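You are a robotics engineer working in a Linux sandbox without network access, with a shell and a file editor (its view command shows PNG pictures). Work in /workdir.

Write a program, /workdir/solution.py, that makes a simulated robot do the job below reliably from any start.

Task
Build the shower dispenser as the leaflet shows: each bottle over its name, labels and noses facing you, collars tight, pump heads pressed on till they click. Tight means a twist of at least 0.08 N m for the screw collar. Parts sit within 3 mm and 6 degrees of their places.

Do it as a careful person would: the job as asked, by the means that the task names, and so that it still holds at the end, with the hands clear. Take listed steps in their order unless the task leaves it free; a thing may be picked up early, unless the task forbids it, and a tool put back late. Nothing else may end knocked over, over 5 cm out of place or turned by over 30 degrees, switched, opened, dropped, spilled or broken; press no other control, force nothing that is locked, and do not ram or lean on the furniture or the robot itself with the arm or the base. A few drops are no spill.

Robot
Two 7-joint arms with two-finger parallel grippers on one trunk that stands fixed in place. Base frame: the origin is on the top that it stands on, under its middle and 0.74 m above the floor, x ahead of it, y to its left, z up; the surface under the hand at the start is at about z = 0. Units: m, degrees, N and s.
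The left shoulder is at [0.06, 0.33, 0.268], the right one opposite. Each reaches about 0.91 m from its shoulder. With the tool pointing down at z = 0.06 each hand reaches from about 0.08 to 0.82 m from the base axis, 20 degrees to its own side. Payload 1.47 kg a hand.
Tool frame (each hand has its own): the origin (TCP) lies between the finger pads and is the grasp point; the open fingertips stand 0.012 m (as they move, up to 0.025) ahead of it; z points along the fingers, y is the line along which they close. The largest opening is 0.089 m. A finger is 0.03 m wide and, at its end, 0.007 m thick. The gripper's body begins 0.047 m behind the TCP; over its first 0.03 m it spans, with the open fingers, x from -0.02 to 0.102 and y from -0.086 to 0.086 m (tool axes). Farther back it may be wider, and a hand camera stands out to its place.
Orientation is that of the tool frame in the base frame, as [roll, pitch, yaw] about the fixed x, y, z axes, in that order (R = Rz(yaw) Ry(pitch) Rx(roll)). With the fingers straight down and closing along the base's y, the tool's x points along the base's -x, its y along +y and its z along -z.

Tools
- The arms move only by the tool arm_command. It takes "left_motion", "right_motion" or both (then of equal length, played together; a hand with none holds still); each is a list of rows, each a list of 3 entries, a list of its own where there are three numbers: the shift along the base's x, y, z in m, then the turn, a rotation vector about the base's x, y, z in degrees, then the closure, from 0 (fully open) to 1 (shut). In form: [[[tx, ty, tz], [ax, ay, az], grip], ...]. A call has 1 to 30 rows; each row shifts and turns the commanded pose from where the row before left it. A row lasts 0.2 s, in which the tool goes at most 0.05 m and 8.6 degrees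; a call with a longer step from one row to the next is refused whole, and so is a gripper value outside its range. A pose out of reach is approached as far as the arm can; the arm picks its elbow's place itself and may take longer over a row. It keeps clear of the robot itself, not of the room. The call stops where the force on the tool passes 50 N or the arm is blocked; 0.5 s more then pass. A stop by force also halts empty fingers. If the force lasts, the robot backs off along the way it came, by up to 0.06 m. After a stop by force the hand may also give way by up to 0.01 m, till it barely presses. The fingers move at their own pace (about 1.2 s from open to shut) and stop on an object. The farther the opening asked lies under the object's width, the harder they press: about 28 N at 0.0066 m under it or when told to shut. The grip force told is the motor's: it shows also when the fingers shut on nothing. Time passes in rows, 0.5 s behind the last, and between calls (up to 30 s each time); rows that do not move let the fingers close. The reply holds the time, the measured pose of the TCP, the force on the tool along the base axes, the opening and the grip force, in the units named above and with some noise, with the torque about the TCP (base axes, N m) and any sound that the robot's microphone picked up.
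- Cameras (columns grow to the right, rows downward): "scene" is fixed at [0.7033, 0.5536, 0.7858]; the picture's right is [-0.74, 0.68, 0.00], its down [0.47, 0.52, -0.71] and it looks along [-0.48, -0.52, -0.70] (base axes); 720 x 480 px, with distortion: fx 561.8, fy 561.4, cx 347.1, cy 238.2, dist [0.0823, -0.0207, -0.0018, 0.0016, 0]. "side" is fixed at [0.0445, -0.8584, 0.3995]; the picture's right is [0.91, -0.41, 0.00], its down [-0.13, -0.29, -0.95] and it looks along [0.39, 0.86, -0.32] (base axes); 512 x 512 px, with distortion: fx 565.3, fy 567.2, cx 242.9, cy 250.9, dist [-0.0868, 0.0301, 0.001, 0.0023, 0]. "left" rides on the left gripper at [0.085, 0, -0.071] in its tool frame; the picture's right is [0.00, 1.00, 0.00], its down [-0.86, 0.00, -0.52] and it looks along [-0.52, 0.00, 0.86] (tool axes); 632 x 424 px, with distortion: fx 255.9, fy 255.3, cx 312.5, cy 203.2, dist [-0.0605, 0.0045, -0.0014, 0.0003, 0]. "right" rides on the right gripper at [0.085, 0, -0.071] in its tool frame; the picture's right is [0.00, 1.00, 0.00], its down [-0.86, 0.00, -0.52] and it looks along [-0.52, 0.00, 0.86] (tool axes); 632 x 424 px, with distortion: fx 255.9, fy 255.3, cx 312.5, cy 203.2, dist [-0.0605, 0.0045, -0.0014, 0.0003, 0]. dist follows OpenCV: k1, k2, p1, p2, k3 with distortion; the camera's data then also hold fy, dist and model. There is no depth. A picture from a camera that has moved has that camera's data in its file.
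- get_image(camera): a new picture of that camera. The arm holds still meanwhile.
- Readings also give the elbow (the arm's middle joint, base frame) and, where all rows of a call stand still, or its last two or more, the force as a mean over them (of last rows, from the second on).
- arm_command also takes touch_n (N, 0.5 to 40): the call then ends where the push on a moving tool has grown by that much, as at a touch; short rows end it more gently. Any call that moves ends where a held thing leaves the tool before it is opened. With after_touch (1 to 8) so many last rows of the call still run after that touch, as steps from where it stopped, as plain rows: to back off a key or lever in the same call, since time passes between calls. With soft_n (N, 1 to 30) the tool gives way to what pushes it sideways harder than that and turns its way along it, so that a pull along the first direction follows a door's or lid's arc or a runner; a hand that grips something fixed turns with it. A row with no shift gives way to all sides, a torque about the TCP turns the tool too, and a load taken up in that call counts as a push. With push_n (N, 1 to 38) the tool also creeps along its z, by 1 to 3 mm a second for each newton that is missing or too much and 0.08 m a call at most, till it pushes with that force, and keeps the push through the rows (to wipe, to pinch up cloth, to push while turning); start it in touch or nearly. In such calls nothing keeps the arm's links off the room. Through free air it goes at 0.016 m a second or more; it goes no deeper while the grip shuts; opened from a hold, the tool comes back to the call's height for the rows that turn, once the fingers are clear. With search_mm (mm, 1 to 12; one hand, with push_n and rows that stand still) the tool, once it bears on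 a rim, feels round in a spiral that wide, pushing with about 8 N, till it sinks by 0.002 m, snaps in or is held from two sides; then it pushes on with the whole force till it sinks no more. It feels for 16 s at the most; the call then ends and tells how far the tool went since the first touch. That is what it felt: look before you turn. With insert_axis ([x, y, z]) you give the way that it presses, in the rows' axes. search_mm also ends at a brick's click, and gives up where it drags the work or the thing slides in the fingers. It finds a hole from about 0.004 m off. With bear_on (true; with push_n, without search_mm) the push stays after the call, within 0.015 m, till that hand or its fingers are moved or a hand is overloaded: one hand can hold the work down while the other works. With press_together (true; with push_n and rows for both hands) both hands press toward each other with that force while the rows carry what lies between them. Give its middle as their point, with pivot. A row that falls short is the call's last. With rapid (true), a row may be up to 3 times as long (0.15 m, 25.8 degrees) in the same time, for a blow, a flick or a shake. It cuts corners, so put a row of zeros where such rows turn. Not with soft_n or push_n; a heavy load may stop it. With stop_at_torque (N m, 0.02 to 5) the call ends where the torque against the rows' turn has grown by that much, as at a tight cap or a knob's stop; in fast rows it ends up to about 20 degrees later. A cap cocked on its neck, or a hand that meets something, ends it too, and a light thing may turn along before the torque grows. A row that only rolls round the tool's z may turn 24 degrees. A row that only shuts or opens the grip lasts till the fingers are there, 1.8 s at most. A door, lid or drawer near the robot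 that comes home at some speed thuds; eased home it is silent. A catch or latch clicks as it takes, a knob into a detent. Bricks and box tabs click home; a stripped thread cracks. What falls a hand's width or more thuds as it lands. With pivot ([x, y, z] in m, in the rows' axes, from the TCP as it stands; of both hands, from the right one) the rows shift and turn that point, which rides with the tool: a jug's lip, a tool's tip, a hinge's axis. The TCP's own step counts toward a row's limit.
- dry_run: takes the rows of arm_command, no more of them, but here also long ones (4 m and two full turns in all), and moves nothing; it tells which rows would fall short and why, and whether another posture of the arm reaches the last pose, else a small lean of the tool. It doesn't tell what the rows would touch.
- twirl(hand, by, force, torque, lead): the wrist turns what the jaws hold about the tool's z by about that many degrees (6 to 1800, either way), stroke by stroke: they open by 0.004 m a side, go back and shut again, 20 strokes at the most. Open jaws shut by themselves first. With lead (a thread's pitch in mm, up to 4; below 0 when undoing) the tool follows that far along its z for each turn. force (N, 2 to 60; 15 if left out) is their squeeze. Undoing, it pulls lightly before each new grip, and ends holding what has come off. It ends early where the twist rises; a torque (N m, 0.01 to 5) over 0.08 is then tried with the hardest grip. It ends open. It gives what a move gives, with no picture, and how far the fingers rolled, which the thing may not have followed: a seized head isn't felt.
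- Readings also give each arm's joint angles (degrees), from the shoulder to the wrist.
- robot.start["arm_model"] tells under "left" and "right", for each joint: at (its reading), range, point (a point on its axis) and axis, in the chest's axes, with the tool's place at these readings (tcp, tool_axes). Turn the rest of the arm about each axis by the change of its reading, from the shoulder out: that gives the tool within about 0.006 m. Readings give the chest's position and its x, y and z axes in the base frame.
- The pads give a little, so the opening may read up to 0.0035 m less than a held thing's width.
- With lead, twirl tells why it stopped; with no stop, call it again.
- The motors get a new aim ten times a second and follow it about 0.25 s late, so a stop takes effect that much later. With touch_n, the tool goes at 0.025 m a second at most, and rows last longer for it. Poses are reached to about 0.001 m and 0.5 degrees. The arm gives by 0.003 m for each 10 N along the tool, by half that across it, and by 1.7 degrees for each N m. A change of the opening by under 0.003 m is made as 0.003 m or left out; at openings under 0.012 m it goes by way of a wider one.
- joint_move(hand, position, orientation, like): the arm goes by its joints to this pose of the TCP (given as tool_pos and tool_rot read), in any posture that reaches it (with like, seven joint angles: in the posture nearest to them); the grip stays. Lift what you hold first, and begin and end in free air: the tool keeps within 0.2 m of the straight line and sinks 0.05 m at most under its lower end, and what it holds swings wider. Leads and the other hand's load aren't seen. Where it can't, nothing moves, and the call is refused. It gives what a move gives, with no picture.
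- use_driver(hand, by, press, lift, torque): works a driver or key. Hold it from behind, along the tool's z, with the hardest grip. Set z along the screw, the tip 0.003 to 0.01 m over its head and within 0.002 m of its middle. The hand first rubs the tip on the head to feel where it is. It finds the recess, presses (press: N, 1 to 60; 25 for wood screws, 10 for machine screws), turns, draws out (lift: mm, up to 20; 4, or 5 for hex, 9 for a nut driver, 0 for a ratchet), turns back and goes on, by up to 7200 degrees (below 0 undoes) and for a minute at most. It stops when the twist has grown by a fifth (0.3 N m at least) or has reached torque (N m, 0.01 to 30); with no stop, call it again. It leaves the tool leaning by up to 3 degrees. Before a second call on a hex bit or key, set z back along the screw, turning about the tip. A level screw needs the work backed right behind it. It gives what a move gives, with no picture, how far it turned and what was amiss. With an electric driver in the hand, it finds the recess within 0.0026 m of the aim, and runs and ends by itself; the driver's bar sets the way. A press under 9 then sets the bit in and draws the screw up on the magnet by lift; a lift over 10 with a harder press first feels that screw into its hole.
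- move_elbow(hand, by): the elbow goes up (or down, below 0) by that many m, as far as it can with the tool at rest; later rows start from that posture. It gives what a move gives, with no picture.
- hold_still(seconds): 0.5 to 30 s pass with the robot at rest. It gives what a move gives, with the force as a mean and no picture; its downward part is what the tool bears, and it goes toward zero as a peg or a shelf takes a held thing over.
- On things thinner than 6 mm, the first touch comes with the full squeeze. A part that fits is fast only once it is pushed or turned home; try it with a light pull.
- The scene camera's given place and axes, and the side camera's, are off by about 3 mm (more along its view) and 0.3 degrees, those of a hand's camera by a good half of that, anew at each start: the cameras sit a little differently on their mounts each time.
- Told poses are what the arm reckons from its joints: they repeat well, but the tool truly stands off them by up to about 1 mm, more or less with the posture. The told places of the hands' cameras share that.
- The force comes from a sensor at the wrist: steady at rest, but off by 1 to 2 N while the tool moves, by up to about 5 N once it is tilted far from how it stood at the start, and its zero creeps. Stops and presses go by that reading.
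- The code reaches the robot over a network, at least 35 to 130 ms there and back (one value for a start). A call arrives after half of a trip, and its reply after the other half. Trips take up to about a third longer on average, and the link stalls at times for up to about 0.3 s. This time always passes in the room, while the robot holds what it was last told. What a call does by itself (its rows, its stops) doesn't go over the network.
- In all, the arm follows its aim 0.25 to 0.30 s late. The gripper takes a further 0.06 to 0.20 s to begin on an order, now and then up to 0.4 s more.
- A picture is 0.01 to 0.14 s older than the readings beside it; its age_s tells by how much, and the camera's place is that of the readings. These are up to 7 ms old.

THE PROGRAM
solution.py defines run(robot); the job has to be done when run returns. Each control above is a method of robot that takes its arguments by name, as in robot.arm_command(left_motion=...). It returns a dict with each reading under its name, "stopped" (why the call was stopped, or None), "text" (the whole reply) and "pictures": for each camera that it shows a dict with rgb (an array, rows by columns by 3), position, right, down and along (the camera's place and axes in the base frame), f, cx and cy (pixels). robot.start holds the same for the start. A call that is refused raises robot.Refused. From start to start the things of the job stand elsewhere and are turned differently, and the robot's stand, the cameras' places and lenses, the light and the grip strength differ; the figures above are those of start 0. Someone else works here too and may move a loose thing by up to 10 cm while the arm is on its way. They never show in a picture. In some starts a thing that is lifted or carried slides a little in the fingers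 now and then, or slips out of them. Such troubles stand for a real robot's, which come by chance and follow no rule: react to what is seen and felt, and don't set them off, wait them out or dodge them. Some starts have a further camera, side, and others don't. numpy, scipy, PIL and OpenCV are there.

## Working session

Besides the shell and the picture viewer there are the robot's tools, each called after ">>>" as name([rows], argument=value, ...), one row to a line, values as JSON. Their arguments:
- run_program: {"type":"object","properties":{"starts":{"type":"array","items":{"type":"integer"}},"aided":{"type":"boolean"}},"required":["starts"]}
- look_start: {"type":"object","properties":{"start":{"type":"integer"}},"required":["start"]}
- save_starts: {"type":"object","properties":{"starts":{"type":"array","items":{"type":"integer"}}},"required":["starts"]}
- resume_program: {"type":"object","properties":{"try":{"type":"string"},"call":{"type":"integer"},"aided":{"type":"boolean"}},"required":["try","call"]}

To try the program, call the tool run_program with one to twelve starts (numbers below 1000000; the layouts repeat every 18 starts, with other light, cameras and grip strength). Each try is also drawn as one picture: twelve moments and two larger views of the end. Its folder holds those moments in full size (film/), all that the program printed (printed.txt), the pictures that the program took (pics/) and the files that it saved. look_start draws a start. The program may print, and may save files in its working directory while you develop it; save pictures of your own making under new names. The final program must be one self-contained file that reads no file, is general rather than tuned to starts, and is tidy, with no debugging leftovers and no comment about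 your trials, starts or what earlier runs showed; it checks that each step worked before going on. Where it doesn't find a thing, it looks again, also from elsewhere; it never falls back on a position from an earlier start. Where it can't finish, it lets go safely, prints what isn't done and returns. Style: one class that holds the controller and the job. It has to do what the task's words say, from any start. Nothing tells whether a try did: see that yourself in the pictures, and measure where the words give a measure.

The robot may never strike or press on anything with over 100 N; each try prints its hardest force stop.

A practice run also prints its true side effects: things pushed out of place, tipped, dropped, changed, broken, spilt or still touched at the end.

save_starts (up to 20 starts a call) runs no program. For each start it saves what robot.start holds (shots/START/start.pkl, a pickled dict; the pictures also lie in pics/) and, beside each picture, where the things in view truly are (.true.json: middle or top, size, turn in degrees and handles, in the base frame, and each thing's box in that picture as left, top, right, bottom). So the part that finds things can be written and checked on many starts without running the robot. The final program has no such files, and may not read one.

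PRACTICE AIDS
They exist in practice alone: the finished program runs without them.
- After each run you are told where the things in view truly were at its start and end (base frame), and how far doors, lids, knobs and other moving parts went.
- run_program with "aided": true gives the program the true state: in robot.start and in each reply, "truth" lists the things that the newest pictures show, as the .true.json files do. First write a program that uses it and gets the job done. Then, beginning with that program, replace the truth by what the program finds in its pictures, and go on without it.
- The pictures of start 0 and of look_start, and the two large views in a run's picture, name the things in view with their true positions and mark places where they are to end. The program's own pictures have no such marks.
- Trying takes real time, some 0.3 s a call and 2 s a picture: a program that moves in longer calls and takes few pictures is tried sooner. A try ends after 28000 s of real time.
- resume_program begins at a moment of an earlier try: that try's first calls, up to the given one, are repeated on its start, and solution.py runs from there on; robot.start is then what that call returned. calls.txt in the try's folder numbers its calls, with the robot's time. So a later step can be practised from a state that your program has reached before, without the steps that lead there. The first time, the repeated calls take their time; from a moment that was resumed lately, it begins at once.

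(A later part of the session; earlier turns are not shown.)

```bash
cd /workdir && cat src/g_job.py
```

```text
    # Handling

    def way_to_grip(self, part):
        """The best way to take up a part, if there is any: best so that it can be fitted at once."""
        options, best = [], None
        for grip in GRIPS[part.kind] + pinches(part):
            tool = part.pose @ grip.frame
            tilt = angle(tool[:3, 2], -Z)
            cost = grip.cost + tilt / 25 + 3 * abs(tool[2, 1]) + CHANCE.uniform(0, 2 * part.failures)
            options += [(cost + 3 * rank + 5 * (not final), hand, grip, final) for final in {False, grip.final and part.sure}
                        for rank, hand in enumerate(self.hands_for(middle_of(part))) if tilt < 62]
        for cost, hand, grip, final in sorted(options, key=lambda option: option[0]):
            if best and best.cost <= cost:
                break
            way, offset = self.approach(hand, part, grip, self.without(part)), inverse(grip.frame)
            if way and not (best and best.cost <= cost + way.cost):
                way.cost, way.final = cost + way.cost, final
                if self.seating(hand, part, offset) is not None if final else self.detour(hand, part, offset, grip.rest):
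                    best = way
        return best

    def detour(self, hand, part, offset, rest):
        """The move that gets a badly held part ready for a better grip, if there is any."""
        if part.kind != "pump" and self.free_place(hand, part, offset, rest) is not None:
            return self.set_down
        if rest is None and part.kind in ("pump", "collar", "head") and self.meeting(hand, part, offset):
            return self.hand_over
        return None

    def approach(self, hand, part, grip, others):
        """How wide the jaws can open on their way to a grip, and how tight that gets; None if too tight."""
        tool = part.pose @ grip.frame
        shut = new_hand(tool, grip.width + 0.002)
        skin = carry(tool, shut.shape.skin)
        if skin[:, 2].min() < 0.002 or min(gap([part], skin).min(), gap([shut], carry(part.pose, part.shape.skin)).min()) < 0:
            return None
        closed = self.stance(hand, tool, grip.width, others)
        if closed < 0.002:
            return None

        def room_above(rise):
            return self.stance(hand, moved(tool @ shift(0, 0, -0.07), rise), grip.width + 0.02, others + [part])

        open_above = room_above(0.14 * Z) > 0.02
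        if room_above(0) < 0.004 or not (open_above or any(room_above(0.04 * way) > 0.02 for way in WAYS_UP)):
            return None
        for spare in (0.024, 0.016, 0.01, 0.006):
            poses = [new_hand(tool @ shift(0, 0, -back), grip.width + spare) for back in (0, 0.015, 0.03, 0.05)]
            room = min(closed, clearance(poses, others))
            if room > 0.002 and min(gap([part], carry(pose.pose, pose.shape.skin)).min() for pose in poses) > 0.001:
                return Record(hand=hand, grip=grip, opening=grip.width + spare,
                              cost=max(0.006 - room, 0) / 0.003 + (0.024 - spare) / 0.012 + 4 * (not open_above))
        return None

    def take(self, part, way):
        """Grips a part where it lies and lifts it clear."""
        hand = way.hand
        self.park(partner(hand))
        self.jaws(hand, way.opening)
        self.travel(hand, part.pose @ way.grip.frame @ shift(0, 0, -0.07))
        self.check(part, [self.picture(hand)], spread(0.7, 0.7, 0.3, 0.1, 0.1, 1), (4, 3, 2, 2), 0.45 * part.quality)
        self.close_on(hand, part, way)
        rise = ENTRIES["pump"][0] if part.kind == "pump" else 0.025
        self.glide(hand, moved(self.tool(hand), rise * Z), 0.01)

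    def close_on(self, hand, part, way):
        goal = part.pose @ way.grip.frame
        self.glide(hand, goal @ shift(0, 0, -0.06))
        self.lower(hand, goal)
        bumped = np.linalg.norm(change(self.tool(hand), goal)[0]) > 0.003
        if not bumped:
            self.jaws(hand, 0)
        if bumped or not (way.grip.width - 0.005 if way.grip.rest is None else 0.01) < self.opening(hand) < way.grip.width + 0.003:
            self.jaws(hand, way.opening)
            self.glide(hand, goal @ shift(0, 0, -0.07), 0.01)
            raise RuntimeError(f"the {hand} hand didn't get hold of a {part.kind}")
        offset = inverse(self.tool(hand)) @ part.pose
        offset[1, 3] -= (offset @ way.grip.contact)[1, 3]
        self.loads[hand] = Record(thing=part, offset=offset, final=way.final, grip=way.grip)

    def let_go(self, hand):
        """Opens the jaws and draws them off what they held."""
        load = self.loads.pop(hand)
        self.jaws(hand, load.grip.width + 0.01)
        self.glide(hand, self.tool(hand) @ shift(0, 0, -0.07 if load.thing.kind in BOTTLES else -0.045), 0.008)

    def free_place(self, hand, part, offset, rest):
        """A pose on the bare table in which a hand can put a part down: upright, if no other rest is given."""
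        others, rest = self.without(part), np.eye(4) if rest is None else rest
        if clearance([new_hand(rest @ inverse(offset), 0.024)], []) < 0.0015:
            return None
        spots = np.stack(np.meshgrid(np.arange(0.18, 0.47, 0.02), np.arange(-0.52, 0.53, 0.02), 0.004), -1).reshape(-1, 3)
        room = gap(others, spots, 0.09) - np.linalg.norm(part.shape.corners[:, :2], axis=1).max()
        reach = np.linalg.norm(spots - self.arms[hand].points[0] * (1, 1, 0), axis=1)
        merit = room - 0.15 * abs(reach - 0.3) - 0.3 * np.maximum(0.23 - spots[:, 0], 0)
        for index in [index for index in np.argsort(-merit) if room[index] > 0.012][:60:3]:
            for yaw in range(0, 360, 30):
                pose = shift(*spots[index, :2], 0) @ turn(Z, yaw) @ rest
                tool = pose @ inverse(offset)
                if self.stance(hand, tool, 0.06, others) > 0.001 and all(
                        self.stance(hand, above, 0.089, others) > 0.016
                        for above in (tool @ shift(0, 0, -0.07), moved(tool, 0.025 * Z), moved(tool, 0.15 * Z))):
                    return pose
        return None

    def set_down(self, hand):
        """Stands what a hand holds on a free place of the table."""
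        load = self.loads[hand]
        place = self.free_place(hand, load.thing, load.offset, load.grip.rest)
        if place is None:
            raise RuntimeError(f"there is no room to set the {load.thing.kind} down")
        self.travel(hand, moved(place, 0.04 * Z) @ inverse(load.offset))
        self.check_load(hand, [self.picture(hand)])
        self.glide(hand, moved(place, 0.025 * Z) @ inverse(load.offset))
        self.lower(hand, moved(place, -0.006 * Z) @ inverse(load.offset), 4)
        self.let_go(hand)

    def meeting(self, giver, part, offset):
        """Where and how the other hand can take a part over so as to fit it."""
        taker, others = partner(giver), self.without(part)
        for grip in sorted((grip for grip in GRIPS[part.kind] if grip.final), key=lambda g: g.cost + 9 * g.frame[2, 2]):
            hands = new_hand(inverse(offset), 0.04), new_hand(grip.frame, grip.width + 0.016)
            if gap(hands[:1], carry(hands[1].pose, hands[1].shape.skin)).min() < 0.0025 or (
                    self.seating(taker, part, inverse(grip.frame)) is None):
                continue
            across = along((0, 0, 0), Y if giver == "right" else -Y) @ inverse(
                along((0, 0, 0), hands[0].pose[:3, 2] - hands[1].pose[:3, 2]))
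            for place, roll in itertools.product(MEETING_PLACES, range(0, 360, 30)):
                pose = shift(place) @ turn(Y, roll) @ across
                tools = pose @ inverse(offset), pose @ grip.frame
                if max(tool[2, 2] for tool in tools) < 0.2 and all(
                        self.stance(hand, tool @ shift(0, 0, -back), 0.05, others) > 0.022
                        for hand, tool in zip((giver, taker), tools) for back in (0, 0.07)) and self.stance(
                        taker, tools[1] @ shift(0, 0, -0.09), 0.05, self.body(giver, tools[0])) > 0.027:
                    return Record(pose=pose, grip=grip, opening=grip.width + 0.016, final=True)
        return None

    def hand_over(self, giver):
        """Passes a part to the other hand, which takes it the right way up."""
        taker, load = partner(giver), self.loads[giver]
        part = load.thing
        self.check_load(giver, [self.picture(giver)])
        way = self.meeting(giver, part, load.offset)
        if way is None:
            raise RuntimeError(f"the hands can't pass the {part.kind} over")
        self.travel(giver, way.pose @ inverse(load.offset))
        self.jaws(taker, way.opening)
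        self.travel(taker, part.pose @ way.grip.frame @ shift(0, 0, -0.09))
        self.glide(taker, part.pose @ way.grip.frame @ shift(0, 0, -0.06))
        self.check_load(giver, [self.picture(hand) for hand in HANDS])
        self.close_on(taker, part, way)
        self.let_go(giver)
        self.park(giver)

    def pick_up(self, kinds):
        """Takes up one of the loose parts of some kinds, first those that stand and lie near."""
        loose = [thing for thing in self.things if thing.kind in kinds and thing.slot is None]
        for part in sorted(loose, key=lambda thing: 9 * thing.failures - (thing.pose[2, 2] > 0.9)
                           + np.linalg.norm(middle_of(thing) - middle_of(self.holder))):
            self.study(part)
            way = self.way_to_grip(part)
            part.failures += 1
            if way:
                self.take(part, way)
                part.failures -= 1
                return
        raise RuntimeError(f"there is no {'way to grip a' if loose else 'loose'} {' or '.join(kinds)}")

    def fetch(self, kinds):
        """Gets a part of some kinds into a hand that can fit it; returns that hand."""
        for _ in range(8):
            hand, load = next(iter(self.loads.items()), (None, None))
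            if hand is None:
                self.pick_up(kinds)
            elif load.final and self.seating(hand, load.thing, load.offset) is not None:
                return hand
            else:
                (self.detour(hand, load.thing, load.offset, load.grip.rest) or self.set_down)(hand)
        raise RuntimeError(f"no hand gets a good grip on a {' or '.join(kinds)}")

    # The job

    def seated(self, kind, slot):
        return next((thing for thing in self.things if thing.kind == kind and thing.slot == slot), None)

    def slot_for(self, kind):
        if kind in BOTTLES:
            return BOTTLES.index(kind)
        return 1 if kind == "bar" else next(slot for slot in range(3) if self.seated(kind, slot) is None)

    def support(self, kind, slot):
        """The thing that a part is centred on."""
        return self.seated({"pump": BOTTLES[slot], "collar": "pump", "head": "pump"}.get(kind), slot) or self.holder

    def seat(self, kind, slot):
        """The pose in which a part comes to rest."""
        pose, support = self.holder.pose @ shift(POCKETS[slot] * MM, 0, SEATS[kind]), self.support(kind, slot)
        if support is not self.holder:
            pose[:2, 3] = carry(support.pose, (SEATS[kind] - support.pose[2, 3]) * Z)[:2]
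        return pose

    def seating(self, hand, part, offset):
        """How a hand has to turn a part about its axis to fit it; None if it can't."""
        seat, others = self.seat(part.kind, self.slot_for(part.kind)), self.without(part)
        turns = [turn(Z, yaw) for yaw in range(0, 360, {0: 15, 2: 180}.get(part.shape.symmetry, 360))]
        width = GRIPS[part.kind][0].width + 0.01
        for spin in sorted(turns, key=lambda spin: (seat @ spin @ inverse(offset))[0, 0]):
            tool = seat @ spin @ inverse(offset)
            hover = moved(tool, ENTRIES[part.kind][0] * Z)
            if tool[2, 2] < -0.7 and all(self.stance(hand, pose, width, others) > least for pose, least in (
                    (tool, 0.001), (hover, 0.004), (moved(hover @ shift(0, 0, -0.05), 0.05 * Z), 0.019))):
                return spin
        return None

    def turn_holder(self):
        """Slides the holder round on the table till its names face the robot."""
        for _ in range(7):
            path = slide_path(self.holder, self.without(self.holder))
            offset, spin = change(self.holder.pose, path[-1])
            if abs(spin[2]) < 2 and np.linalg.norm(offset) < 0.04:
                return
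            self.slide_holder(path)
        raise RuntimeError("the holder doesn't face the robot")

    def holder_grip(self, path):
        """The hand and the grip across the middle pocket that get farthest along a path, and how far."""
        best, others = None, self.without(self.holder)
        for hand, yaw in itertools.product(self.hands_for(middle_of(self.holder)), (90, 270)):
            frame, count = shift(0, 0, 0.033) @ down(yaw), 0
            joints = posture(self.arms[hand], self.holder.pose @ frame)
            for pose in [self.holder.pose] + path if joints is not None else ():
                joints = posture(self.arms[hand], pose @ frame, joints)
                if joints is None or self.forearm_room(hand, joints, others) < 0.005 or clearance(
                        [new_hand(moved(pose @ frame, rise * Z), 0.089) for rise in (0, 0.04)], others) < 0.008:
                    break
                count += 1
            if count > 1 and (best is None or count - 1 > best[2]):
                best = hand, frame, count - 1
        if best is None:
            raise RuntimeError("there is no way to grip the holder")
        return best

    def slide_holder(self, path):
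        """Slides the holder, which is too heavy to lift, along a path as far as one grip goes."""
        holder = self.holder
        hand, frame, count = self.holder_grip(path)
        self.park(partner(hand))
        self.travel(hand, moved(holder.pose @ frame, 0.14 * Z))
        self.jaws(hand, 0.089)
        self.check(holder, [self.picture(hand)], spread(2, 2, 0.05, 0.02, 0.02, 1), least=0.25)
        try:
            self.glide(hand, moved(holder.pose @ frame, 0.13 * Z))
            self.glide(hand, moved(holder.pose @ frame, 0.03 * Z), 0.01)
            if self.lower(hand, holder.pose @ frame):
                raise RuntimeError("the fingers don't enter the holder's pockets")
            self.jaws(hand, 0)
            if abs(self.opening(hand) - 0.083) > 0.004:
                raise RuntimeError("the fingers didn't get hold of the holder")
            for goals in (path[:count], path[count - 1:count], path[count - 1:count]):
                grip, steps = inverse(holder.pose) @ self.tool(hand), []
                for start, end in itertools.pairwise([holder.pose] + goals):
                    offset, spin = change(start, end)
                    steps += [(offset * (1, 1, 0) / 3, spin * Z / 3)] * 3
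                self.follow(hand, steps)
                holder.pose = upright(self.tool(hand) @ inverse(grip))
                holder.pose[2, 3] = 0
                if count < len(path) or not self.measure(holder, [self.picture(hand)], spread(8, 3, 0.05, 0.02, 0.02, 6),
                                                         (30, 22, 16, 12, 9, 6, 4, 3, 2), 0.25):
                    break
                if np.linalg.norm(change(holder.pose, goals[-1])[1]) < 0.7:
                    break
        finally:
            self.jaws(hand, 0.089)
            self.glide(hand, moved(self.tool(hand), 0.13 * Z), 0.01)
        self.check(holder, self.circle(holder, [hand]), LEVEL, (16, 12, 9, 6, 4, 3, 2), 0.25)

    def make_room(self, place):
        """Moves those small parts away that the holder would shut in, once it stands filled at a place."""
        filled = [new_thing("holder", place), new_thing("bar", place @ shift(0, 0, SEATS["bar"]))] + [
            new_thing(kind, place @ shift(x, 0, SEATS[kind])) for x in POCKETS * MM for kind in ("green", "collar", "head")]

        def shut_in(part, tightness):
            others = self.without(part, self.holder) + filled
            ways = (self.approach(hand, part, grip, others) for grip in GRIPS[part.kind] + pinches(part)
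                    for hand in HANDS if (part.pose @ grip.frame)[2, 2] < -0.47)
            return not any(way and way.cost < tightness for way in ways)

        for part in [thing for thing in self.things if thing.kind in ("collar", "head")]:
            if shut_in(part, 0.1):
                self.study(part)
                way = shut_in(part, 1.2) and self.way_to_grip(part)
                if way:
                    self.take(part, way)
                    self.set_down(way.hand)

    def insert(self, hand):
        """Lowers the held part into its place, aiming by the hand's camera and then by feel."""
        load = self.loads[hand]
        part, entries, slot = load.thing, ENTRIES[load.thing.kind], self.slot_for(load.thing.kind)
        spin, support = self.seating(hand, part, load.offset), self.support(part.kind, slot)
        near = spread(1, 1, 0.1, 0.05, 0.05, 0.3)
        prior = near * (1, 0.2, 1, 1, 1, 1) if support is self.holder else near

        def aim(height):
            return moved(self.seat(part.kind, slot) @ spin, height * Z) @ inverse(load.offset)

        self.park(partner(hand))
        if part.kind == "bar":
            self.travel(hand, moved(aim(entries[0] + 0.015), 0.05 * X * np.sign(0.33 - self.holder.pose[0, 3])))
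            self.check(support, [self.picture(hand)], near)
        self.travel(hand, aim(entries[0] + 0.015))
        clicks = self.clicks
        for _ in range(3):
            for entry in entries:
                for _ in range(3):
                    views = [self.picture(hand)]
                    self.check_load(hand, views)
                    if not self.measure(support, views, prior) and part.kind != "bar":
                        self.check(self.holder, views, near / 2, least=0.12)
                    offset, twisted = change(self.tool(hand), aim(entry))
                    if np.linalg.norm(offset) < 0.002 and np.linalg.norm(twisted) < 2:
                        break
                    self.glide(hand, moved(aim(entry), max(-offset[2], 0) * Z), 0.005)
                    self.lower(hand, aim(entry))
                self.glide(hand, aim(entry))
                if entry != entries[-1] and self.lower(hand, aim(entries[-1]), 3):
                    break
            else:
                self.lower(hand, aim(-0.004))
                if part.pose[2, 3] > SEATS[part.kind] + 0.0025:
                    self.stay(hand, 5, push_n=9, search_mm=4, insert_axis=[0, 0, -1])
                if part.pose[2, 3] < SEATS[part.kind] + 0.0025:
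                    part.slot = slot
                    part.clicked = part.kind == "head" and self.push_home(hand, (18,), clicks)
                    sunk = part.pose[2, 3] - SEATS["head"] if part.kind == "head" else 0
                    self.let_go(hand)
                    part.pose = moved(self.seat(part.kind, slot) @ spin, sunk * Z)
                    return
            self.glide(hand, moved(self.tool(hand), (SEATS[part.kind] + entries[0] - part.pose[2, 3]) * Z), 0.005)
        load.final = False
        raise RuntimeError(f"a {part.kind} doesn't go into its place")

    def push_home(self, hand, forces, clicks):
        """Presses down ever harder till there have been more than so many clicks."""
        for force in forces:
            if self.clicks == clicks:
                self.glide(hand, moved(self.tool(hand), (-0.012 - 0.0004 * force) * Z), 0.001, touch_n=force)
        return self.clicks > clicks

    def over(self, part, height, opening):
        """Takes the nearer hand, fingers down, over a seated part; returns the hand."""
        hands = sorted(HANDS, key=lambda hand: np.linalg.norm(change(self.tool(hand), part.pose)[0]))
        for hand, yaw in itertools.product(hands, (0, 20, -20, 180)):
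            goal = shift(part.pose[:3, 3] + height * Z) @ down(yaw)
            if self.stance(hand, goal, opening, self.things) > 0.004:
                self.park(partner(hand))
                self.travel(hand, goal)
                self.jaws(hand, opening)
                return hand
        raise RuntimeError(f"no hand gets over a {part.kind}")

    def tighten(self, collar):
        """Screws a collar down till the twist rises with the collar at the end of its thread."""
        hand = self.over(collar, 0.07, 0.044)
        self.check(collar, [self.picture(hand)], spread(0.7, 0.7, 2, 0.5, 0.5, 1))
        goal = self.tool(hand)
        goal[:3, 3] = collar.pose[:3, 3] + (0.006 + fingertip(0.032)) * Z
        try:
            self.glide(hand, moved(goal, 0.035 * Z))
            if self.lower(hand, goal):
                raise RuntimeError("the fingers don't get round a collar")
            for _ in range(3):
                self.call("twirl", hand, dict(hand=hand, by=1300, force=15, torque=0.15, lead=3))
                twisted = "twist" in (self.now["stopped"] or "")
                if self.now["stopped"]:
                    break
        finally:
            self.jaws(hand, 0.044)
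            self.glide(hand, moved(self.tool(hand), 0.05 * Z), 0.008)
        collar.pose[2, 3] = COLLAR_TIGHT
        self.check(collar, [self.picture(hand)], spread(0.5, 0.5, 6, 0.5, 0.5, 1), (12, 9, 6, 4, 3, 2))
        if not twisted or collar.pose[2, 3] > COLLAR_TIGHT + 0.002:
            raise RuntimeError("a collar didn't come tight")

    def measure_head(self, head, hand):
        """Measures a head on its stem; returns how far its nose is turned from the holder's front."""
        self.check(head, [self.picture(hand)], spread(0.7, 0.7, 1.5, 0.5, 0.5, 8), (10, 7, 5, 3, 2, 2))
        return wrap(heading(head.pose[:3, 0]) - heading(self.holder.pose[:3, 0]))

    def aim_nose(self, head):
        """Turns a head on its stem till its nose faces the robot; returns the hand that is over it."""
        hand = self.over(head, 0.075, 0.04)
        for _ in range(3):
            error = self.measure_head(head, hand)
            if abs(error) < 2.5:
                return hand
            goal = head.pose @ min((shift(0, 0, 0.01 + fingertip(0.024)) @ down(yaw) for yaw in (90, 270)),
                                   key=lambda frame: np.linalg.norm(change(self.tool(hand), head.pose @ frame)[1]))
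            try:
                self.glide(hand, moved(goal, 0.035 * Z))
                if not self.lower(hand, goal):
                    self.jaws(hand, 0.022)
                    self.glide(hand, moved(self.tool(hand), spin=-error * Z), stop_at_torque=0.3, touch_n=20)
                    head.pose = moved(head.pose, spin=-error * Z)
            finally:
                self.jaws(hand, 0.04)
                self.glide(hand, moved(self.tool(hand), 0.045 * Z), 0.008)
        raise RuntimeError("a nose doesn't face the robot")

    def press(self, head):
        """Presses a head on with the shut fingertips till it clicks."""
        hand = self.aim_nose(head)
        if head.clicked:
            return
        self.jaws(hand, 0)
        goal, clicks, height = self.tool(hand), self.clicks, 0.022 + fingertip(0)
        goal[:3, 3] = head.pose[:3, 3] + height * Z
        try:
            self.glide(hand, moved(goal, 0.012 * Z), 0.008)
            self.lower(hand, moved(goal, -0.004 * Z))
            head.clicked = self.push_home(hand, (24, 32, 40, 40), clicks)
            head.pose[2, 3] = self.tool(hand)[2, 3] - height - 0.001
        finally:
            self.glide(hand, moved(self.tool(hand), 0.04 * Z), 0.008)
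        self.aim_nose(head)
        if not head.clicked and head.pose[2, 3] > HEAD_HOME + 0.0015:
            raise RuntimeError("a head didn't click")

    def do_step(self, kinds):
        """Fits one more part of some kinds."""
        part = next((thing for thing in self.things if thing.slot is not None and not thing.done), None)
        if part is None:
            hand = self.fetch(kinds)
            part = self.loads[hand].thing
            self.insert(hand)
        if part.kind == "collar":
            self.tighten(part)
        if part.kind == "head":
            self.press(part)
        part.done = True

    def steps_left(self):
        return STEPS[sum(thing.done for thing in self.things):]

    def run(self):
        failures = 0
        while self.steps_left() and failures < 4:
            try:
                if failures or not self.surveys:
                    self.survey()
                if not self.loads and all(thing.slot is None for thing in self.things):
                    self.make_room(slide_path(self.holder, self.without(self.holder))[-1])
                    self.turn_holder()
                    self.make_room(self.holder.pose)
                self.do_step(self.steps_left()[0])
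                failures = 0
            except RuntimeError as trouble:
                print(f"Trouble: {trouble}.")
                failures += 1
        self.withdraw()
        left = ["bottle" if kinds is BOTTLES else kinds[0] for kinds in self.steps_left()]
        print(f"Not fitted: {', '.join(left)}." if left else "The dispenser is built.")

    def withdraw(self):
        """Puts down what the hands still hold and takes them clear."""
        for hand in HANDS:
            for move in [self.set_down] * (hand in self.loads) + [self.rise, self.park]:
                try:
                    move(hand)
                except RuntimeError as trouble:
                    print(f"Trouble: {trouble}.")


def run(robot):
    Dispenser(robot).run()
```

```bash
cd /workdir && cat src/f_see.py && cat src/b_shapes.py && cat dev.py && cat mk.sh lg.sh su.sh
```

```text
    # Seeing

    def picture(self, hand):
        shot = self.robot.get_image(camera=hand)["pictures"][hand]
        told = shift(shot["position"])
        told[:3, :3] = Rotation.from_matrix(np.transpose([shot["right"], shot["down"], shot["along"]])).as_matrix()
        camera = told @ self.trims[hand]
        view = Record(hand=hand, told=told, camera=camera, inward=inverse(camera), dist=np.array(shot["dist"], float),
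                      focal=np.array([shot["f"], shot["fy"]]), centre=np.array([shot["cx"], shot["cy"]]),
                      image=cv2.GaussianBlur(shot["rgb"].astype(np.float32), (0, 0), 0.6),
                      arms=self.body(hand)[:1] + self.body(partner(hand)))
        tint = None if self.surveys else table_tint(view)
        self.tints[hand] += [] if tint is None else [tint]
        self.sort_colours(view)
        return view

    def sort_colours(self, view):
        balance = TABLE_TINT / np.median(self.tints[view.hand] or [TABLE_TINT], axis=0)
        view.maps = colour_maps(view.image * balance.astype(np.float32))

    def look_from(self, hand, poses):
        """Pictures from those of some tool poses that the arm can get to."""
        views = []
        self.park(partner(hand))
        if hand not in self.loads and self.opening(hand) < 0.08:
            self.rise(hand)
            self.jaws(hand, 0.089)
        for pose in poses:
            if self.route(hand, pose):
                views.append(self.picture(hand))
        return views

    def outlook(self, hand, part, azimuth, slant, nearest):
        """The nearest free tool pose with a clear view of a part from some direction, and its posture."""
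        place, obstacles = carry(part.pose, part.shape.solids[0].middle), self.obstacles(hand)
        axes = down(azimuth, slant - CAMERA_SLANT)
        sight = (axes @ turn(Y, -CAMERA_SLANT))[:3, 2]
        if blocked(place - 0.3 * sight, place[None], [t for t in self.without(part) if t.slot is None or part is not self.holder])[0]:
            return None
        for distance in np.arange(nearest, 0.36, 0.03):
            pose = shift(place - distance * sight) @ axes @ shift(-CAMERA_PLACE)
            joints = posture(self.arms[hand], pose)
            if joints is not None and self.room(hand, joints, pose, obstacles) > 0.024:
                return Record(pose=pose, azimuth=azimuth, distance=distance, roll=joints[6])
        return None

    def circle(self, part, hands=None):
        """Close pictures of a part from three sides."""
        nearest = 0.16 + 0.6 * part.shape.radius
        for hand in hands or self.hands_for(middle_of(part)):
            self.park(partner(hand))
            options = [self.outlook(hand, part, azimuth, 36, nearest) for azimuth in range(0, 360, 30)]
            triples = list(itertools.combinations(sorted(filter(None, options), key=lambda o: o.roll), 3))
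            if triples:
                best = max(triples, key=lambda three: min(b.roll - a.roll for a, b in itertools.pairwise(three)) ** 0.3
                           / (0.1 + sum(o.distance for o in three)) / (1 + (three[2].roll - three[0].roll) / 700))
                backward = abs(best[2].roll - self.joints(hand)[6]) < abs(best[0].roll - self.joints(hand)[6])
                views = self.look_from(hand, [o.pose for o in best[::-1 if backward else 1]])
                if len(views) > 1:
                    return views
        raise RuntimeError(f"no camera gets a close view of the {part.kind}")

    def survey(self):
        """Looks over the whole table and finds the things of the job."""
        views = []
        for hand in HANDS:
            self.rise(hand)
        for hand, side in zip(HANDS, (1, -1)):
            height = 0.36 + (0.1 if hand in self.loads else 0)
            views += self.look_from(hand, [shift(x, side * y, height) @ down(side * yaw)
                                           for x, y, yaw in SURVEYS[self.surveys % 2]])
        self.park("right")
        for view in views:
            self.sort_colours(view)
        self.find_things(views)
        self.surveys += 1
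        if self.holder is None:
            raise RuntimeError("the holder wasn't found")
        if not self.calibrated:
            self.calibrate(views)

    def find_things(self, views):
        """Keeps the known things that the views still show, and searches for the others."""
        held = [load.thing for load in self.loads.values()]
        for thing in [t for t in self.without(*held) if t.kind in COUNTS and t.slot is None]:
            again = try_pose(thing.kind, thing.pose, views_of(middle_of(thing), views, 8), self.without(thing))
            if again.quality < max(LEAST_QUALITY[thing.kind], 0.6 * thing.seen):
                self.things = self.without(thing)
            else:
                self.move(thing, again.pose)
        for kind, count in COUNTS.items():
            missing = count - sum(thing.kind == kind for thing in self.things)
            if missing:
                for thing in self.candidates(kind, views, missing)[:missing]:
                    self.adopt(thing, views)
            if kind == "bottle board" and not self.calibrated:
                flat = [thing for thing in self.things if thing.kind in FLAT[:3]]
                if flat:
                    fit(flat, views, self.things, [LEVEL] * len(flat), (4, 3, 2, 2), trims=self.trims)

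    def candidates(self, kind, views, wanted):
        """Things of a kind that the views show, the likeliest first."""
        known = [thing for thing in self.things if kind != "holder" or thing.slot is None]
        found, guesses = [], stored_poses(kind, known)
        if self.surveys and self.holder and kind in self.steps_left()[0]:
            guesses += [moved(self.seat(kind, self.slot_for(kind)), rise * Z) for rise in (0, 0.012, 0.026)]
        for pose in guesses:
            if gap([t for t in known + found if t.kind == kind], carry(pose, SHAPES[kind].solids[0].middle[None]))[0] > 0.005:
                thing = try_pose(kind, pose, views_of(pose[:3, 3], views, 8), known)
                found += [thing] * bool(thing.quality > LEAST_QUALITY[kind])
        if len(found) < wanted:
            decoys = [middle_of(decoy) for decoy in self.decoys if decoy.kind == kind]
            for thing in search(kind, views, known + found, wanted - len(found) + len(decoys)):
                thing.quality *= 0.75 ** sum(np.linalg.norm(middle_of(thing) - place) < 0.025 for place in decoys)
                found += [thing] * bool(thing.quality > LEAST_QUALITY[kind])
        return sorted(found, key=lambda thing: -thing.quality)

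    def adopt(self, thing, views):
        thing.seen = thing.quality
        if thing.kind == "holder":
            face_forward(thing, views, self.things)
            if self.holder:
                self.move(self.holder, thing.pose)
            self.holder = thing
        self.things.append(thing)

    def move(self, thing, pose):
        """Notes a thing's new pose; what sits in the holder goes along with it."""
        for part in self.things if thing is self.holder else ():
            if part.slot is not None:
                part.pose = pose @ inverse(thing.pose) @ part.pose
        thing.pose = pose

    def calibrate(self, views):
        """Finds how the cameras sit on the hands, and which side of the holder bears the names."""
        for hand in HANDS:
            views = views + self.circle(self.holder, [hand])
        things = [thing for thing in self.things if thing.kind in FLAT[:3] + ("green", "brown", "bar")]
        fit(things, views, self.things, [LEVEL if thing.kind in FLAT else FREE for thing in things], (4, 3, 2, 2, 2),
            trims=self.trims)
        if not face_forward(self.holder, views, self.without(self.holder)):
            raise RuntimeError("the names on the holder can't be made out")
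        self.calibrated = True

    def study(self, part):
        """Measures a loose part from close by, following it if it has been moved."""
        known = self.without(part)
        for _ in range(3):
            views, before = self.circle(part), middle_of(part)
            for view in views:
                hide(view, known)
            place = carry(part.pose, part.shape.solids[0].middle)
            found = polish(best_near(part.kind, place, views, known, [part.pose]), views, known)
            if found.quality < LEAST_QUALITY[part.kind] + 0.05:
                found = max([found] + search(part.kind, views, known), key=lambda thing: thing.quality)
            if found.quality < LEAST_QUALITY[part.kind]:
                break
            part.pose, part.quality = found.pose, found.quality
            if np.linalg.norm(middle_of(part) - before) < 0.04:
                self.settle(part, views)
                if part.kind in BOTTLES and part.pose[2, 2] > 0.9:
                    part.sure = self.read_label(part, views)
                return
        self.things = known
        self.decoys.append(part)
        raise RuntimeError(f"a {part.kind} isn't where it seemed to be")

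    def settle(self, part, views):
        """Sets a part plumb where the pictures allow that as well."""
        flip = turn(X, 180 * (part.pose[2, 2] < 0))
        pivot = shift(part.shape.middle * Z) @ flip
        plumb = new_thing(part.kind, upright(part.pose @ pivot) @ inverse(pivot))
        if angle(plumb.pose[:3, 2], part.pose[:3, 2]) < 0.12 / part.shape.radius:
            quality = fit([plumb], views, self.without(part), [spread(5, 5, 5, 0.05, 0.05, 10)], (3, 2, 2))[0]
            if quality > 0.92 * part.quality:
                part.pose = plumb.pose

    def read_label(self, bottle, views):
        """Finds the labelled face of a standing bottle; tells whether that is sure."""
        hand, views, yaw = views[0].hand, list(views), heading(bottle.pose[:3, 0])
        options = [self.outlook(hand, bottle, yaw + side, 52, 0.19) or self.outlook(hand, bottle, yaw + side + 25, 48, 0.19)
                   or self.outlook(hand, bottle, yaw + side - 25, 48, 0.19) for side in SQUARE]
        for option in sorted(filter(None, options), key=lambda o: o.roll * -np.sign(self.joints(hand)[6])):
            if face_forward(bottle, views, self.without(bottle), 2.5):
                break
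            views += self.look_from(hand, [option.pose])
        return face_forward(bottle, views, self.without(bottle))

    def measure(self, thing, views, prior, reaches=(6, 4, 3, 2, 2), least=0.17):
        """Measures a thing anew; tells whether the views show it about where it was."""
        again = new_thing(thing.kind, thing.pose)
        found = fit([again], views, self.without(thing), [prior], reaches)[0] >= least
        if found:
            self.move(thing, again.pose)
        return found

    def check(self, thing, views, prior, reaches=(6, 4, 3, 2, 2), least=0.17):
        if not self.measure(thing, views, prior, reaches, least):
            raise RuntimeError(f"the {thing.kind} isn't where it was")

    def check_load(self, hand, views):
        """Measures how a part sits in the fingers; it may have slid or turned in them."""
        load, tool, trials = self.loads[hand], self.tool(hand), []
        part, spin = load.thing, 6 if load.thing.kind == "head" else 0.5
        fall = tool @ turn(Y, heading(-tool[2, (2, 0)]))
        held, slid, loose = (spread(across, 0.35, along, 0.6, tip, spin)
                             for across, along, tip in ((0.6, 0.6, 1.5), (0.8, 4, 6), (3, 4, 12)))
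        for prior, slide, trust in ((held, 0, 1.15), (slid, 0, 1), (slid, 0.005, 1), (slid, 0.011, 1), (loose, 0.003, 0.85)):
            thing = new_thing(part.kind, moved(part.pose, slide * fall[:3, 2]))
            reaches = (5, 4, 3, 2, 2) if prior is held else (10, 7, 5, 3, 2, 2)
            trials.append((trust * fit([thing], views, self.without(part), [prior], reaches, fall)[0], thing.pose))
        quality, part.pose = max(trials, key=lambda trial: trial[0])
        load.offset = inverse(tool) @ part.pose
        return quality

def bottle_shape(colour):
    body = solid(colour, ring(0, 21, 21, 5), ring(3, 23, 23, 7), ring(96, 23, 23, 7), ring(102, 20, 20, 8),
                 ring(107, 13))
    return shape([body, prism(colour, 106, 135, 10.8)], [mouth(ring(135, 8.5))], symmetry=4)


@functools.cache
def hand_shape(opening):
    """Gripper and wrist in the tool frame, at an opening in whole millimetres."""
    half, tip = opening / 2, fingertip(opening * MM) / MM
    pieces = []
    for side in (1, -1):
        pieces += [
            solid("black", ring(tip, 15, 3.5, y=side * (half + 3.5)), ring(tip - 10, 15, 3.5, y=side * (half + 3.5)),
                  ring(tip - 24, 15, 7.5, y=side * (half + 7.5)), ring(tip - 37, 15, 7.5, y=side * (half + 7.5))),
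            solid("black", ring(tip - 37, 15, 8, y=side * (half + 9)), ring(tip - 61, 15, 16, y=side * (half + 20)),
                  ring(tip - 76, 8, 26, y=side * (half + 24)))]
    pieces += [solid("white", ring(-46, 21, 40), ring(-59, 27, 54), ring(-90, 33, 55), ring(-150, 40, 55, 30)),
               prism("white", -125, -79, 18, 21, x=-44), prism("black", -106, -60, 22, 18, x=93),
               solid("black", ring(-128, 12, 12, x=42), ring(-85, 12, 12, x=80)),
               prism("white", -188, -150, 41, 58, 38), prism("white", -300, -185, 46)]
    return shape(pieces)


def fingertip(opening):
    """How far the fingertips stand ahead of the TCP."""
    return np.sqrt(0.055 ** 2 - (opening / 2 - 0.009) ** 2) - 0.030


BOTTLES = ("green", "cream", "brown")
POCKETS = np.array([-66, 0, 66])
SHAPES = {
    "holder": shape([prism("slate", 0, 35, 125, 45, 1)]
                    + [prism("steel", z0, z1, r, x=x) for x in (-110, 110) for z0, z1, r in ((35, 121, 6), (121, 135, 4))],
                    [mouth(ring(35, 24, 24, x=x)) for x in POCKETS], symmetry=2),
    **{colour: bottle_shape(colour) for colour in BOTTLES},
    "bar": shape([prism("wood", 0, 8, 122, 20)], [mouth(ring(8, 12.2, x=x)) for x in POCKETS]
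                 + [mouth(ring(8, 4.8, x=x)) for x in (-110, 110)], symmetry=2),
    "pump": shape([prism("black", 2, 14, 7), prism("black", 14, 32.7, 3.75), prism("white", 0, 2, 11),
                   prism("white", -30, 0, 7.5), prism("white", -118, -30, 2.5)], symmetry=0),
    "collar": shape([solid("gold", ring(0, 15.7), ring(21.5, 15.7), ring(23, 14.5))],
                    [mouth(ring(23, 7.5)), mouth(ring(0, 12), -Z)], symmetry=0),
    "head": shape([solid("black", ring(13.4, 12), ring(20.8, 12), ring(22, 10.8)), prism("black", 0, 13.4, 8.3),
                   solid("black", hoop(-10, 17.1, 3.4, 90), hoop(-35.4, 16.3, 3.6, 115)),
                   solid("black", hoop(-35.4, 16.3, 3.6, 115), hoop(-40, 10.6, 3.4, 141))], [mouth(ring(0, 4.2), -Z)]),
    "bottle board": shape([prism("board", 0, 8, 135, 80)]
                          + [prism("wood", 8, 16, 3, 26, x=x, y=-45) for x in (-33, 33)]),
    "pump board": shape([prism("board", 0, 8, 95, 100), prism("wood", 120, 130, 90, 20, y=70)]
                        + [prism("wood", 8, 120, 5, 20, x=x, y=70) for x in (-85, 85)]),
    "leaflet": shape([solid("white", ring(2, 210, 2, y=-94), ring(265, 210, 2, y=94)), prism("white", 0, 3, 210, 96)]),
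    "column": shape([prism("white", 0, 15, 66), prism("white", 15, 200, 55), prism("white", 200, 350, 66)]),
    "limb": shape([prism("white", -60, 340, 60)]),
    "mast": shape([prism("white", 0, 45, 48), prism("black", 45, 130, 56), prism("black", 130, 800, 28)]),
}
FLAT = ("holder", "bottle board", "pump board", "leaflet")
DARK_IN_PLACES = ("black", "slate", "steel", "wood", "gold", "white") + BOTTLES
LOOK_ALIKE = {"black": DARK_IN_PLACES, "dark": DARK_IN_PLACES, "slate": ("black",), "cream": ("white", "wood"), "white": ("cream",)}
CHANCE = np.random.default_rng(1)
LOW, ANY = (0.02,), (0.015, 0.03, 0.05, 0.075, 0.11)
SIGNS = {
    "leaflet": [("white", 0.15, (0.03, 0.08), 4)], "holder": [("slate", 0.09, LOW, 2)],
    "pump board": [("board", 0.14, LOW, 6)], "bottle board": [("board", 0.1, LOW, 6)],
    "bar": [("dark", 0.024, (0.01, 0.022), 8)], "green": [("green", 0.046, ANY, 2)], "brown": [("brown", 0.046, ANY, 4)],
    "cream": [("cream", 0.046, ANY, 6), ("dark", 0.017, (0.138,), 3)], "pump": [("black", 0.014, ANY, 6)],
    "collar": [("gold", 0.032, ANY, 7)], "head": [("black", 0.024, ANY, 7)],
}
TABLE = ((0.06, 0.76), (-0.62, 0.62))


def project(view, points):
    """Pixel places of points in a view."""
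    local = carry(view.inward, points)
    flat = local[..., :2] / np.maximum(local[..., 2:], 1e-3)
    x, y = flat[..., 0], flat[..., 1]
    square = np.minimum(x * x + y * y, 3.0)
    k1, k2, p1, p2, k3 = view.dist
    gain = 1 + square * (k1 + square * (k2 + square * k3)) + 2 * (p1 * y + p2 * x)
    return (flat * gain[..., None] + square[..., None] * np.array([p2, p1])) * view.focal + view.centre


def in_picture(view, pixels, border=2):
    return ((pixels > border) & (pixels < np.array(view.image.shape[1::-1]) - 1 - border)).all(-1)


def sample(image, pixels):
    """Image values at a table of pixel places."""
    return cv2.remap(image, pixels.astype(np.float32), None, cv2.INTER_LINEAR,
                     borderMode=cv2.BORDER_REPLICATE).astype(np.float32)


def pierce(piece, origin, rays):
    """At which multiple of each ray it enters a solid; infinite where it misses."""
    depth = np.full(len(rays), np.inf)
    toward = piece.middle - origin
    along = unit(rays) @ toward
    close = (toward @ toward - along ** 2 < piece.radius ** 2) & (along > -piece.radius)
    if close.any():
        slope = rays[close] @ piece.planes[:, :3].T + 1e-15
        cross = -(piece.planes[:, :3] @ origin + piece.planes[:, 3]) / slope
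        enter, leave = np.where(slope < 0, cross, 0).max(1), np.where(slope > 0, cross, np.inf).min(1)
        depth[close] = np.where((enter < leave) & (enter > 0), enter, np.inf)
    return depth


def blocked(eye, points, things):
    """Which points some things hide from an eye."""
    hidden = np.zeros(len(points), bool)
    for thing in things:
        frame = inverse(thing.pose)
        for piece in thing.shape.solids:
            hidden |= pierce(piece, carry(frame, eye), (points - eye) @ frame[:3, :3].T) < 0.99
    return hidden


def gap(things, points, reach=0.03):
    """Distance of each point from the nearest thing, up to the reach; below zero inside."""
    distance = np.full(len(points), reach)
    for thing in things:
        local = carry(inverse(thing.pose), points)
        near = np.flatnonzero(np.linalg.norm(local - thing.shape.middle, axis=1) < thing.shape.radius + reach)
        for piece in thing.shape.solids if len(near) else ():
            close = near[np.linalg.norm(local[near] - piece.middle, axis=1) < piece.radius + reach]
            outside = (local[close] @ piece.planes[:, :3].T + piece.planes[:, 3]).max(1, initial=-1)
            distance[close] = np.minimum(distance[close], outside)
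    return distance


def clearance(movers, obstacles, reach=0.03):
    """Least distance of some things from the table and from other things, up to the reach."""
    least = reach
    for mover in movers:
        skin = carry(mover.pose, mover.shape.skin)
        least = min(least, skin[:, 2].min())
        for other in obstacles:
            if np.linalg.norm(middle_of(other) - middle_of(mover)) < other.shape.radius + mover.shape.radius + least:
                ahead = gap([other], skin, reach).min()
                least = min(least, ahead)
                if ahead < reach:
                    least = min(least, gap([mover], carry(other.pose, other.shape.skin), reach).min())
            if least < -0.004:
                return least
    return least


def middle_of(thing):
    return carry(thing.pose, thing.shape.middle)


def outline(thing, view, others):
    """Points on a thing's visible outline: place, outward direction in the picture, colour inside."""
    to_camera = view.inward @ thing.pose
    eye = inverse(to_camera)[:3, 3]
    pieces = thing.shape.solids + [m for m in thing.shape.mouths if unit(eye - m.middle) @ m.facing > 0.25]
    points, normals, owners = [], [], []
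    for index, piece in enumerate(pieces):
        local = carry(to_camera, piece.corners)
        if local[:, 2].min() < 0.01:
            continue
        flat = local[:, :2] / local[:, 2:] * view.focal
        order = cv2.convexHull(flat.astype(np.float32), returnPoints=False).ravel()
        order = np.r_[order, order[0]]
        sides = np.diff(flat[order], axis=0)
        run = np.r_[0, np.cumsum(np.linalg.norm(sides, axis=1))]
        count = int(np.clip(run[-1] / 3, 6, 110))
        at = np.interp((np.arange(count) + 0.5) / count * run[-1], run, np.arange(len(run)))
        side = at.astype(int)
        first, second = piece.corners[order[side]], piece.corners[order[side + 1]]
        points.append(first + (second - first) * (at - side)[:, None])
        normals.append(unit(sides[side][:, ::-1] * [1, -1]))
        owners.append(np.full(count, index))
    if not points:
        return np.zeros((0, 3)), np.zeros((0, 2)), np.zeros(0, str)
    points, normals, owners = carry(thing.pose, np.vstack(points)), np.vstack(normals), np.concatenate(owners)
    colours = np.array([piece.colour for piece in pieces])[owners]
    local = carry(view.inward, points)
    beside = local + 1.5 * np.c_[normals / view.focal, np.zeros(len(local))] * local[:, 2:]
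    keep = in_picture(view, project(view, points), 5)
    for other in [thing] + others:
        frame = inverse(view.inward @ other.pose)
        for index, piece in enumerate(other.shape.solids):
            depth = pierce(piece, frame[:3, 3], beside @ frame[:3, :3].T)
            hidden = (depth < 0.985) | (np.isfinite(depth) & (colours == piece.colour))
            keep &= ~hidden | ((owners == index) & (other is thing))
    return points[keep], normals[keep], colours[keep]




# ---- development logging (not part of the final program)
import pickle, time, traceback, copy, os
np.set_printoptions(linewidth=200, precision=1, suppress=True)
KIND={'slate holder':'holder','square green bottle':'green','square cream bottle':'cream','square brown bottle':'brown','locking bar':'bar','dip-tube pump':'pump','screw collar':'collar','pump head':'head','dispenser leaflet':'leaflet','pump board':'pump board','bottle board':'bottle board'}
class Spy:
    def __init__(s, robot):
        s.r=robot; s.start=robot.start; s.Refused=robot.Refused; s.truth=[]; s.n=0; s.t=0; s.f=open('log.txt','w'); s.depth=0; s.shot=None
    def log(s,*a):
        print(f'{s.n:4d} {s.t:5.0f} '+' '*s.depth+' '.join(str(x) for x in a),file=s.f,flush=True)
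    def __getattr__(s,name):
        def go(**k):
            s.n+=1
            try: r=getattr(s.r,name)(**k)
            except s.Refused as e:
                s.log('REFUSED',name,str(e)[:200]); raise
            if name=='get_image':
                T=r.get('truth') or []; s.truth=T['things'] if isinstance(T,dict) else T; s.shot=r['pictures'][k['camera']]['rgb']
            elif name!='dry_run':
                s.t=r['time']; h=k.get('hand') or ('left' if 'left_motion' in k else 'right')
                extra=[l for l in r['text'].split('\n') if l and not l.startswith(('left','right','chest','time','stopped','truth'))]
                opt={a:b for a,b in k.items() if a not in('left_motion','right_motion','hand','position','orientation','like','insert_axis')}
                s.log('.',name[:5],h[0],opt or '','p',np.array(r[h+'_tool_pos'])*1e3,'F',np.array(r[h+'_force']),'o %.1f'%(r[h+'_opening']*1e3),(r['stopped'] or '')[:90],' | '.join(extra)[:300])
            return r
        return go
def show(t,spy=None):
    s=f'{t.kind} {middle_of(t)*1e3} y{heading(t.pose[:3,0]):.1f} t{angle(t.pose[:3,2],Z):.1f} q{t.quality:.2f}'
    c=[o for o in (spy.truth if spy else []) if KIND.get(o['name'])==t.kind and 'centre' in o]
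    if c:
        o=min(c,key=lambda o:np.linalg.norm(middle_of(t)-o['centre']))
        s+=f" ERR {(middle_of(t)-o['centre'])*1e3} dy{wrap(heading(t.pose[:3,0])-o.get('yaw',0)) if t.shape.symmetry else 0:.1f} truetilt {o.get('tilt')}"
    return s
def brief(a,spy=None):
    if isinstance(a,Record) and hasattr(a,'quality'): return show(a,spy)
    if isinstance(a,Record) and hasattr(a,'grip'): return f"way({getattr(a,'hand','')} fin={a.final} open={a.opening:.3f} cost={getattr(a,'cost',0):.1f} dir={a.grip.frame[:3,2]*10})"
    if isinstance(a,(str,int,bool)): return str(a)
    if isinstance(a,float): return f'{a:.3f}'
    return ''
class Dev(Dispenser):
    def picture(s,hand):
        v=Dispenser.picture(s,hand); v.n=s.robot.n; v.truth=s.robot.truth; os.makedirs('views',exist_ok=True)
        d={k:x for k,x in vars(v).items() if k not in('maps','image','arms')}
        d.update(jpg=cv2.imencode('.png',s.robot.shot)[1],tool=s.tool(hand),open=s.opening(hand),tint=np.median(s.tints[hand] or [TABLE_TINT],axis=0),
                 arms=[(a.kind,a.pose,s.opening(hand if i==0 else partner(hand))) for i,a in enumerate(v.arms)],state=state(s))
        pickle.dump(d,open(f'views/{v.n}.pkl','wb')); s.robot.log('. picture',hand[0]); return v
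def state(s):
    ix=lambda t:next((i for i,o in enumerate(s.things) if o is t),None)
    return dict(things=[{k:copy.copy(x) for k,x in vars(t).items() if k!='shape'} for t in s.things],holder=ix(s.holder),trims=dict(s.trims),tints=copy.deepcopy(s.tints),closure=dict(s.closure),
                loads={h:{**vars(l),'thing':ix(l.thing)} for h,l in s.loads.items()},surveys=s.surveys,calibrated=s.calibrated,now={k:x for k,x in s.now.items() if k not in('pictures','text','truth')})
def traced(name):
    f=getattr(Dispenser,name)
    def g(s,*a,**k):
        spy=s.robot; t0=time.process_time(); quiet=name in('measure','check_load','adopt','settle','read_label','way_to_grip','holder_grip','push_home')
        if not quiet: spy.log('>',name,*[x for x in map(brief,a) if x]); pickle.dump(state(s),open(f'state_{name}.pkl','wb'))
        before=[(x.pose.copy()) for x in a if isinstance(x,Record) and hasattr(x,'quality')]
        if name=='check_load': before=[s.loads[a[0]].offset.copy()]
        spy.depth+=1
        try: r=f(s,*a,**k)
        except RuntimeError as e:
            if not hasattr(e,'told'): e.told=1; spy.log('!!',name,e); pickle.dump(state(s),open(f'state_fail{spy.n}.pkl','wb'))
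            raise
        finally: spy.depth-=1
        cpu=f'cpu{time.process_time()-t0:.0f}'
        if name=='check_load': l=s.loads[a[0]]; d=change(before[0],l.offset); spy.log('<',name,f'q{r:.2f} d',d[0]*1e3,d[1],show(l.thing,spy))
        elif name=='measure': d=change(before[0],a[0].pose); spy.log('<',name,'d',d[0]*1e3,d[1],f'q{LASTQ[0]:.2f}',show(a[0],spy))
        elif name in('calibrate','find_things'): spy.log('<',name,cpu,*[f'{h} {change(np.eye(4),t)[0]*1e3} {change(np.eye(4),t)[1]*10}' for h,t in s.trims.items()])
        elif name in('study','adopt','read_label','tighten'): spy.log('<',name,cpu,show(a[0],spy),r if r is not None else '')
        elif name in('way_to_grip','push_home'): spy.log('<',name,cpu,brief(r))
        elif name=='holder_grip': spy.log('<',name,cpu,r[0],r[2],'of',len(a[0]),'end',a[0][-1][:2,3]*1e3)
        return r
    setattr(Dev,name,g)
for name in 'survey find_things adopt calibrate study read_label measure check_load way_to_grip take set_down hand_over holder_grip slide_holder insert push_home tighten press aim_nose make_room do_step'.split():
    if hasattr(Dispenser,name): traced(name)
LASTQ=[0]; _fit=fit
def fit(*a,**k):
    r=_fit(*a,**k); LASTQ[0]=r[0]; return r
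def run(robot):
    spy=Spy(robot); t0=time.time()
    try: Dev(spy).run()
    except Exception:
        spy.log('CRASH',traceback.format_exc()); print(traceback.format_exc()[-500:])
    spy.log('END real %.0f cpu %.0f'%(time.time()-t0,time.process_time()))
# sh mk.sh [final|extra.py] : builds solution.py (with dev logging unless 'final')
cd /workdir
cat src/a_geom.py src/b_colour.py src/b_shapes.py src/c_fit.py src/c_search.py src/c_print.py src/d_arm.py src/e_motion.py src/f_see.py src/g_job.py > plain.py
if [ "$1" = final ]; then cp plain.py solution.py; else cat plain.py dev.py $1 > solution.py; fi
python -c "import ast;ast.parse(open('/workdir/solution.py').read())" && wc -l plain.py
# sh lg.sh run pattern before after [width]
grep -v picture runs/$1/log.txt | sed 's/  */ /g;s/: the force on the tool.*//;s/arm_c //;s/truetilt/tt/;s/{.touch_n.: \([0-9]\)}/T\1/;s/\. / /g;s/stopped in row/st/;s/ (.* hand)//;s/{.touch_n.: \([0-9]*\)}/T\1/' | grep -m${6:-1} -B$3 -A$4 -- "$2" | cut -c1-${5:-150}
# sh su.sh runprefix : troubles and long events per try
for f in runs/$1*/log.txt; do echo "$(echo $f | cut -d/ -f2): $(grep -h '!!\|CRASH\|REFUSED' $f | awk '{$2="";$3="";print}' | cut -c1-70 | tr '\n' ';' | sed 's/  */ /g') searches $(grep -c search_mm $f) $(tail -1 $f | cut -c1-40)"; done
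```

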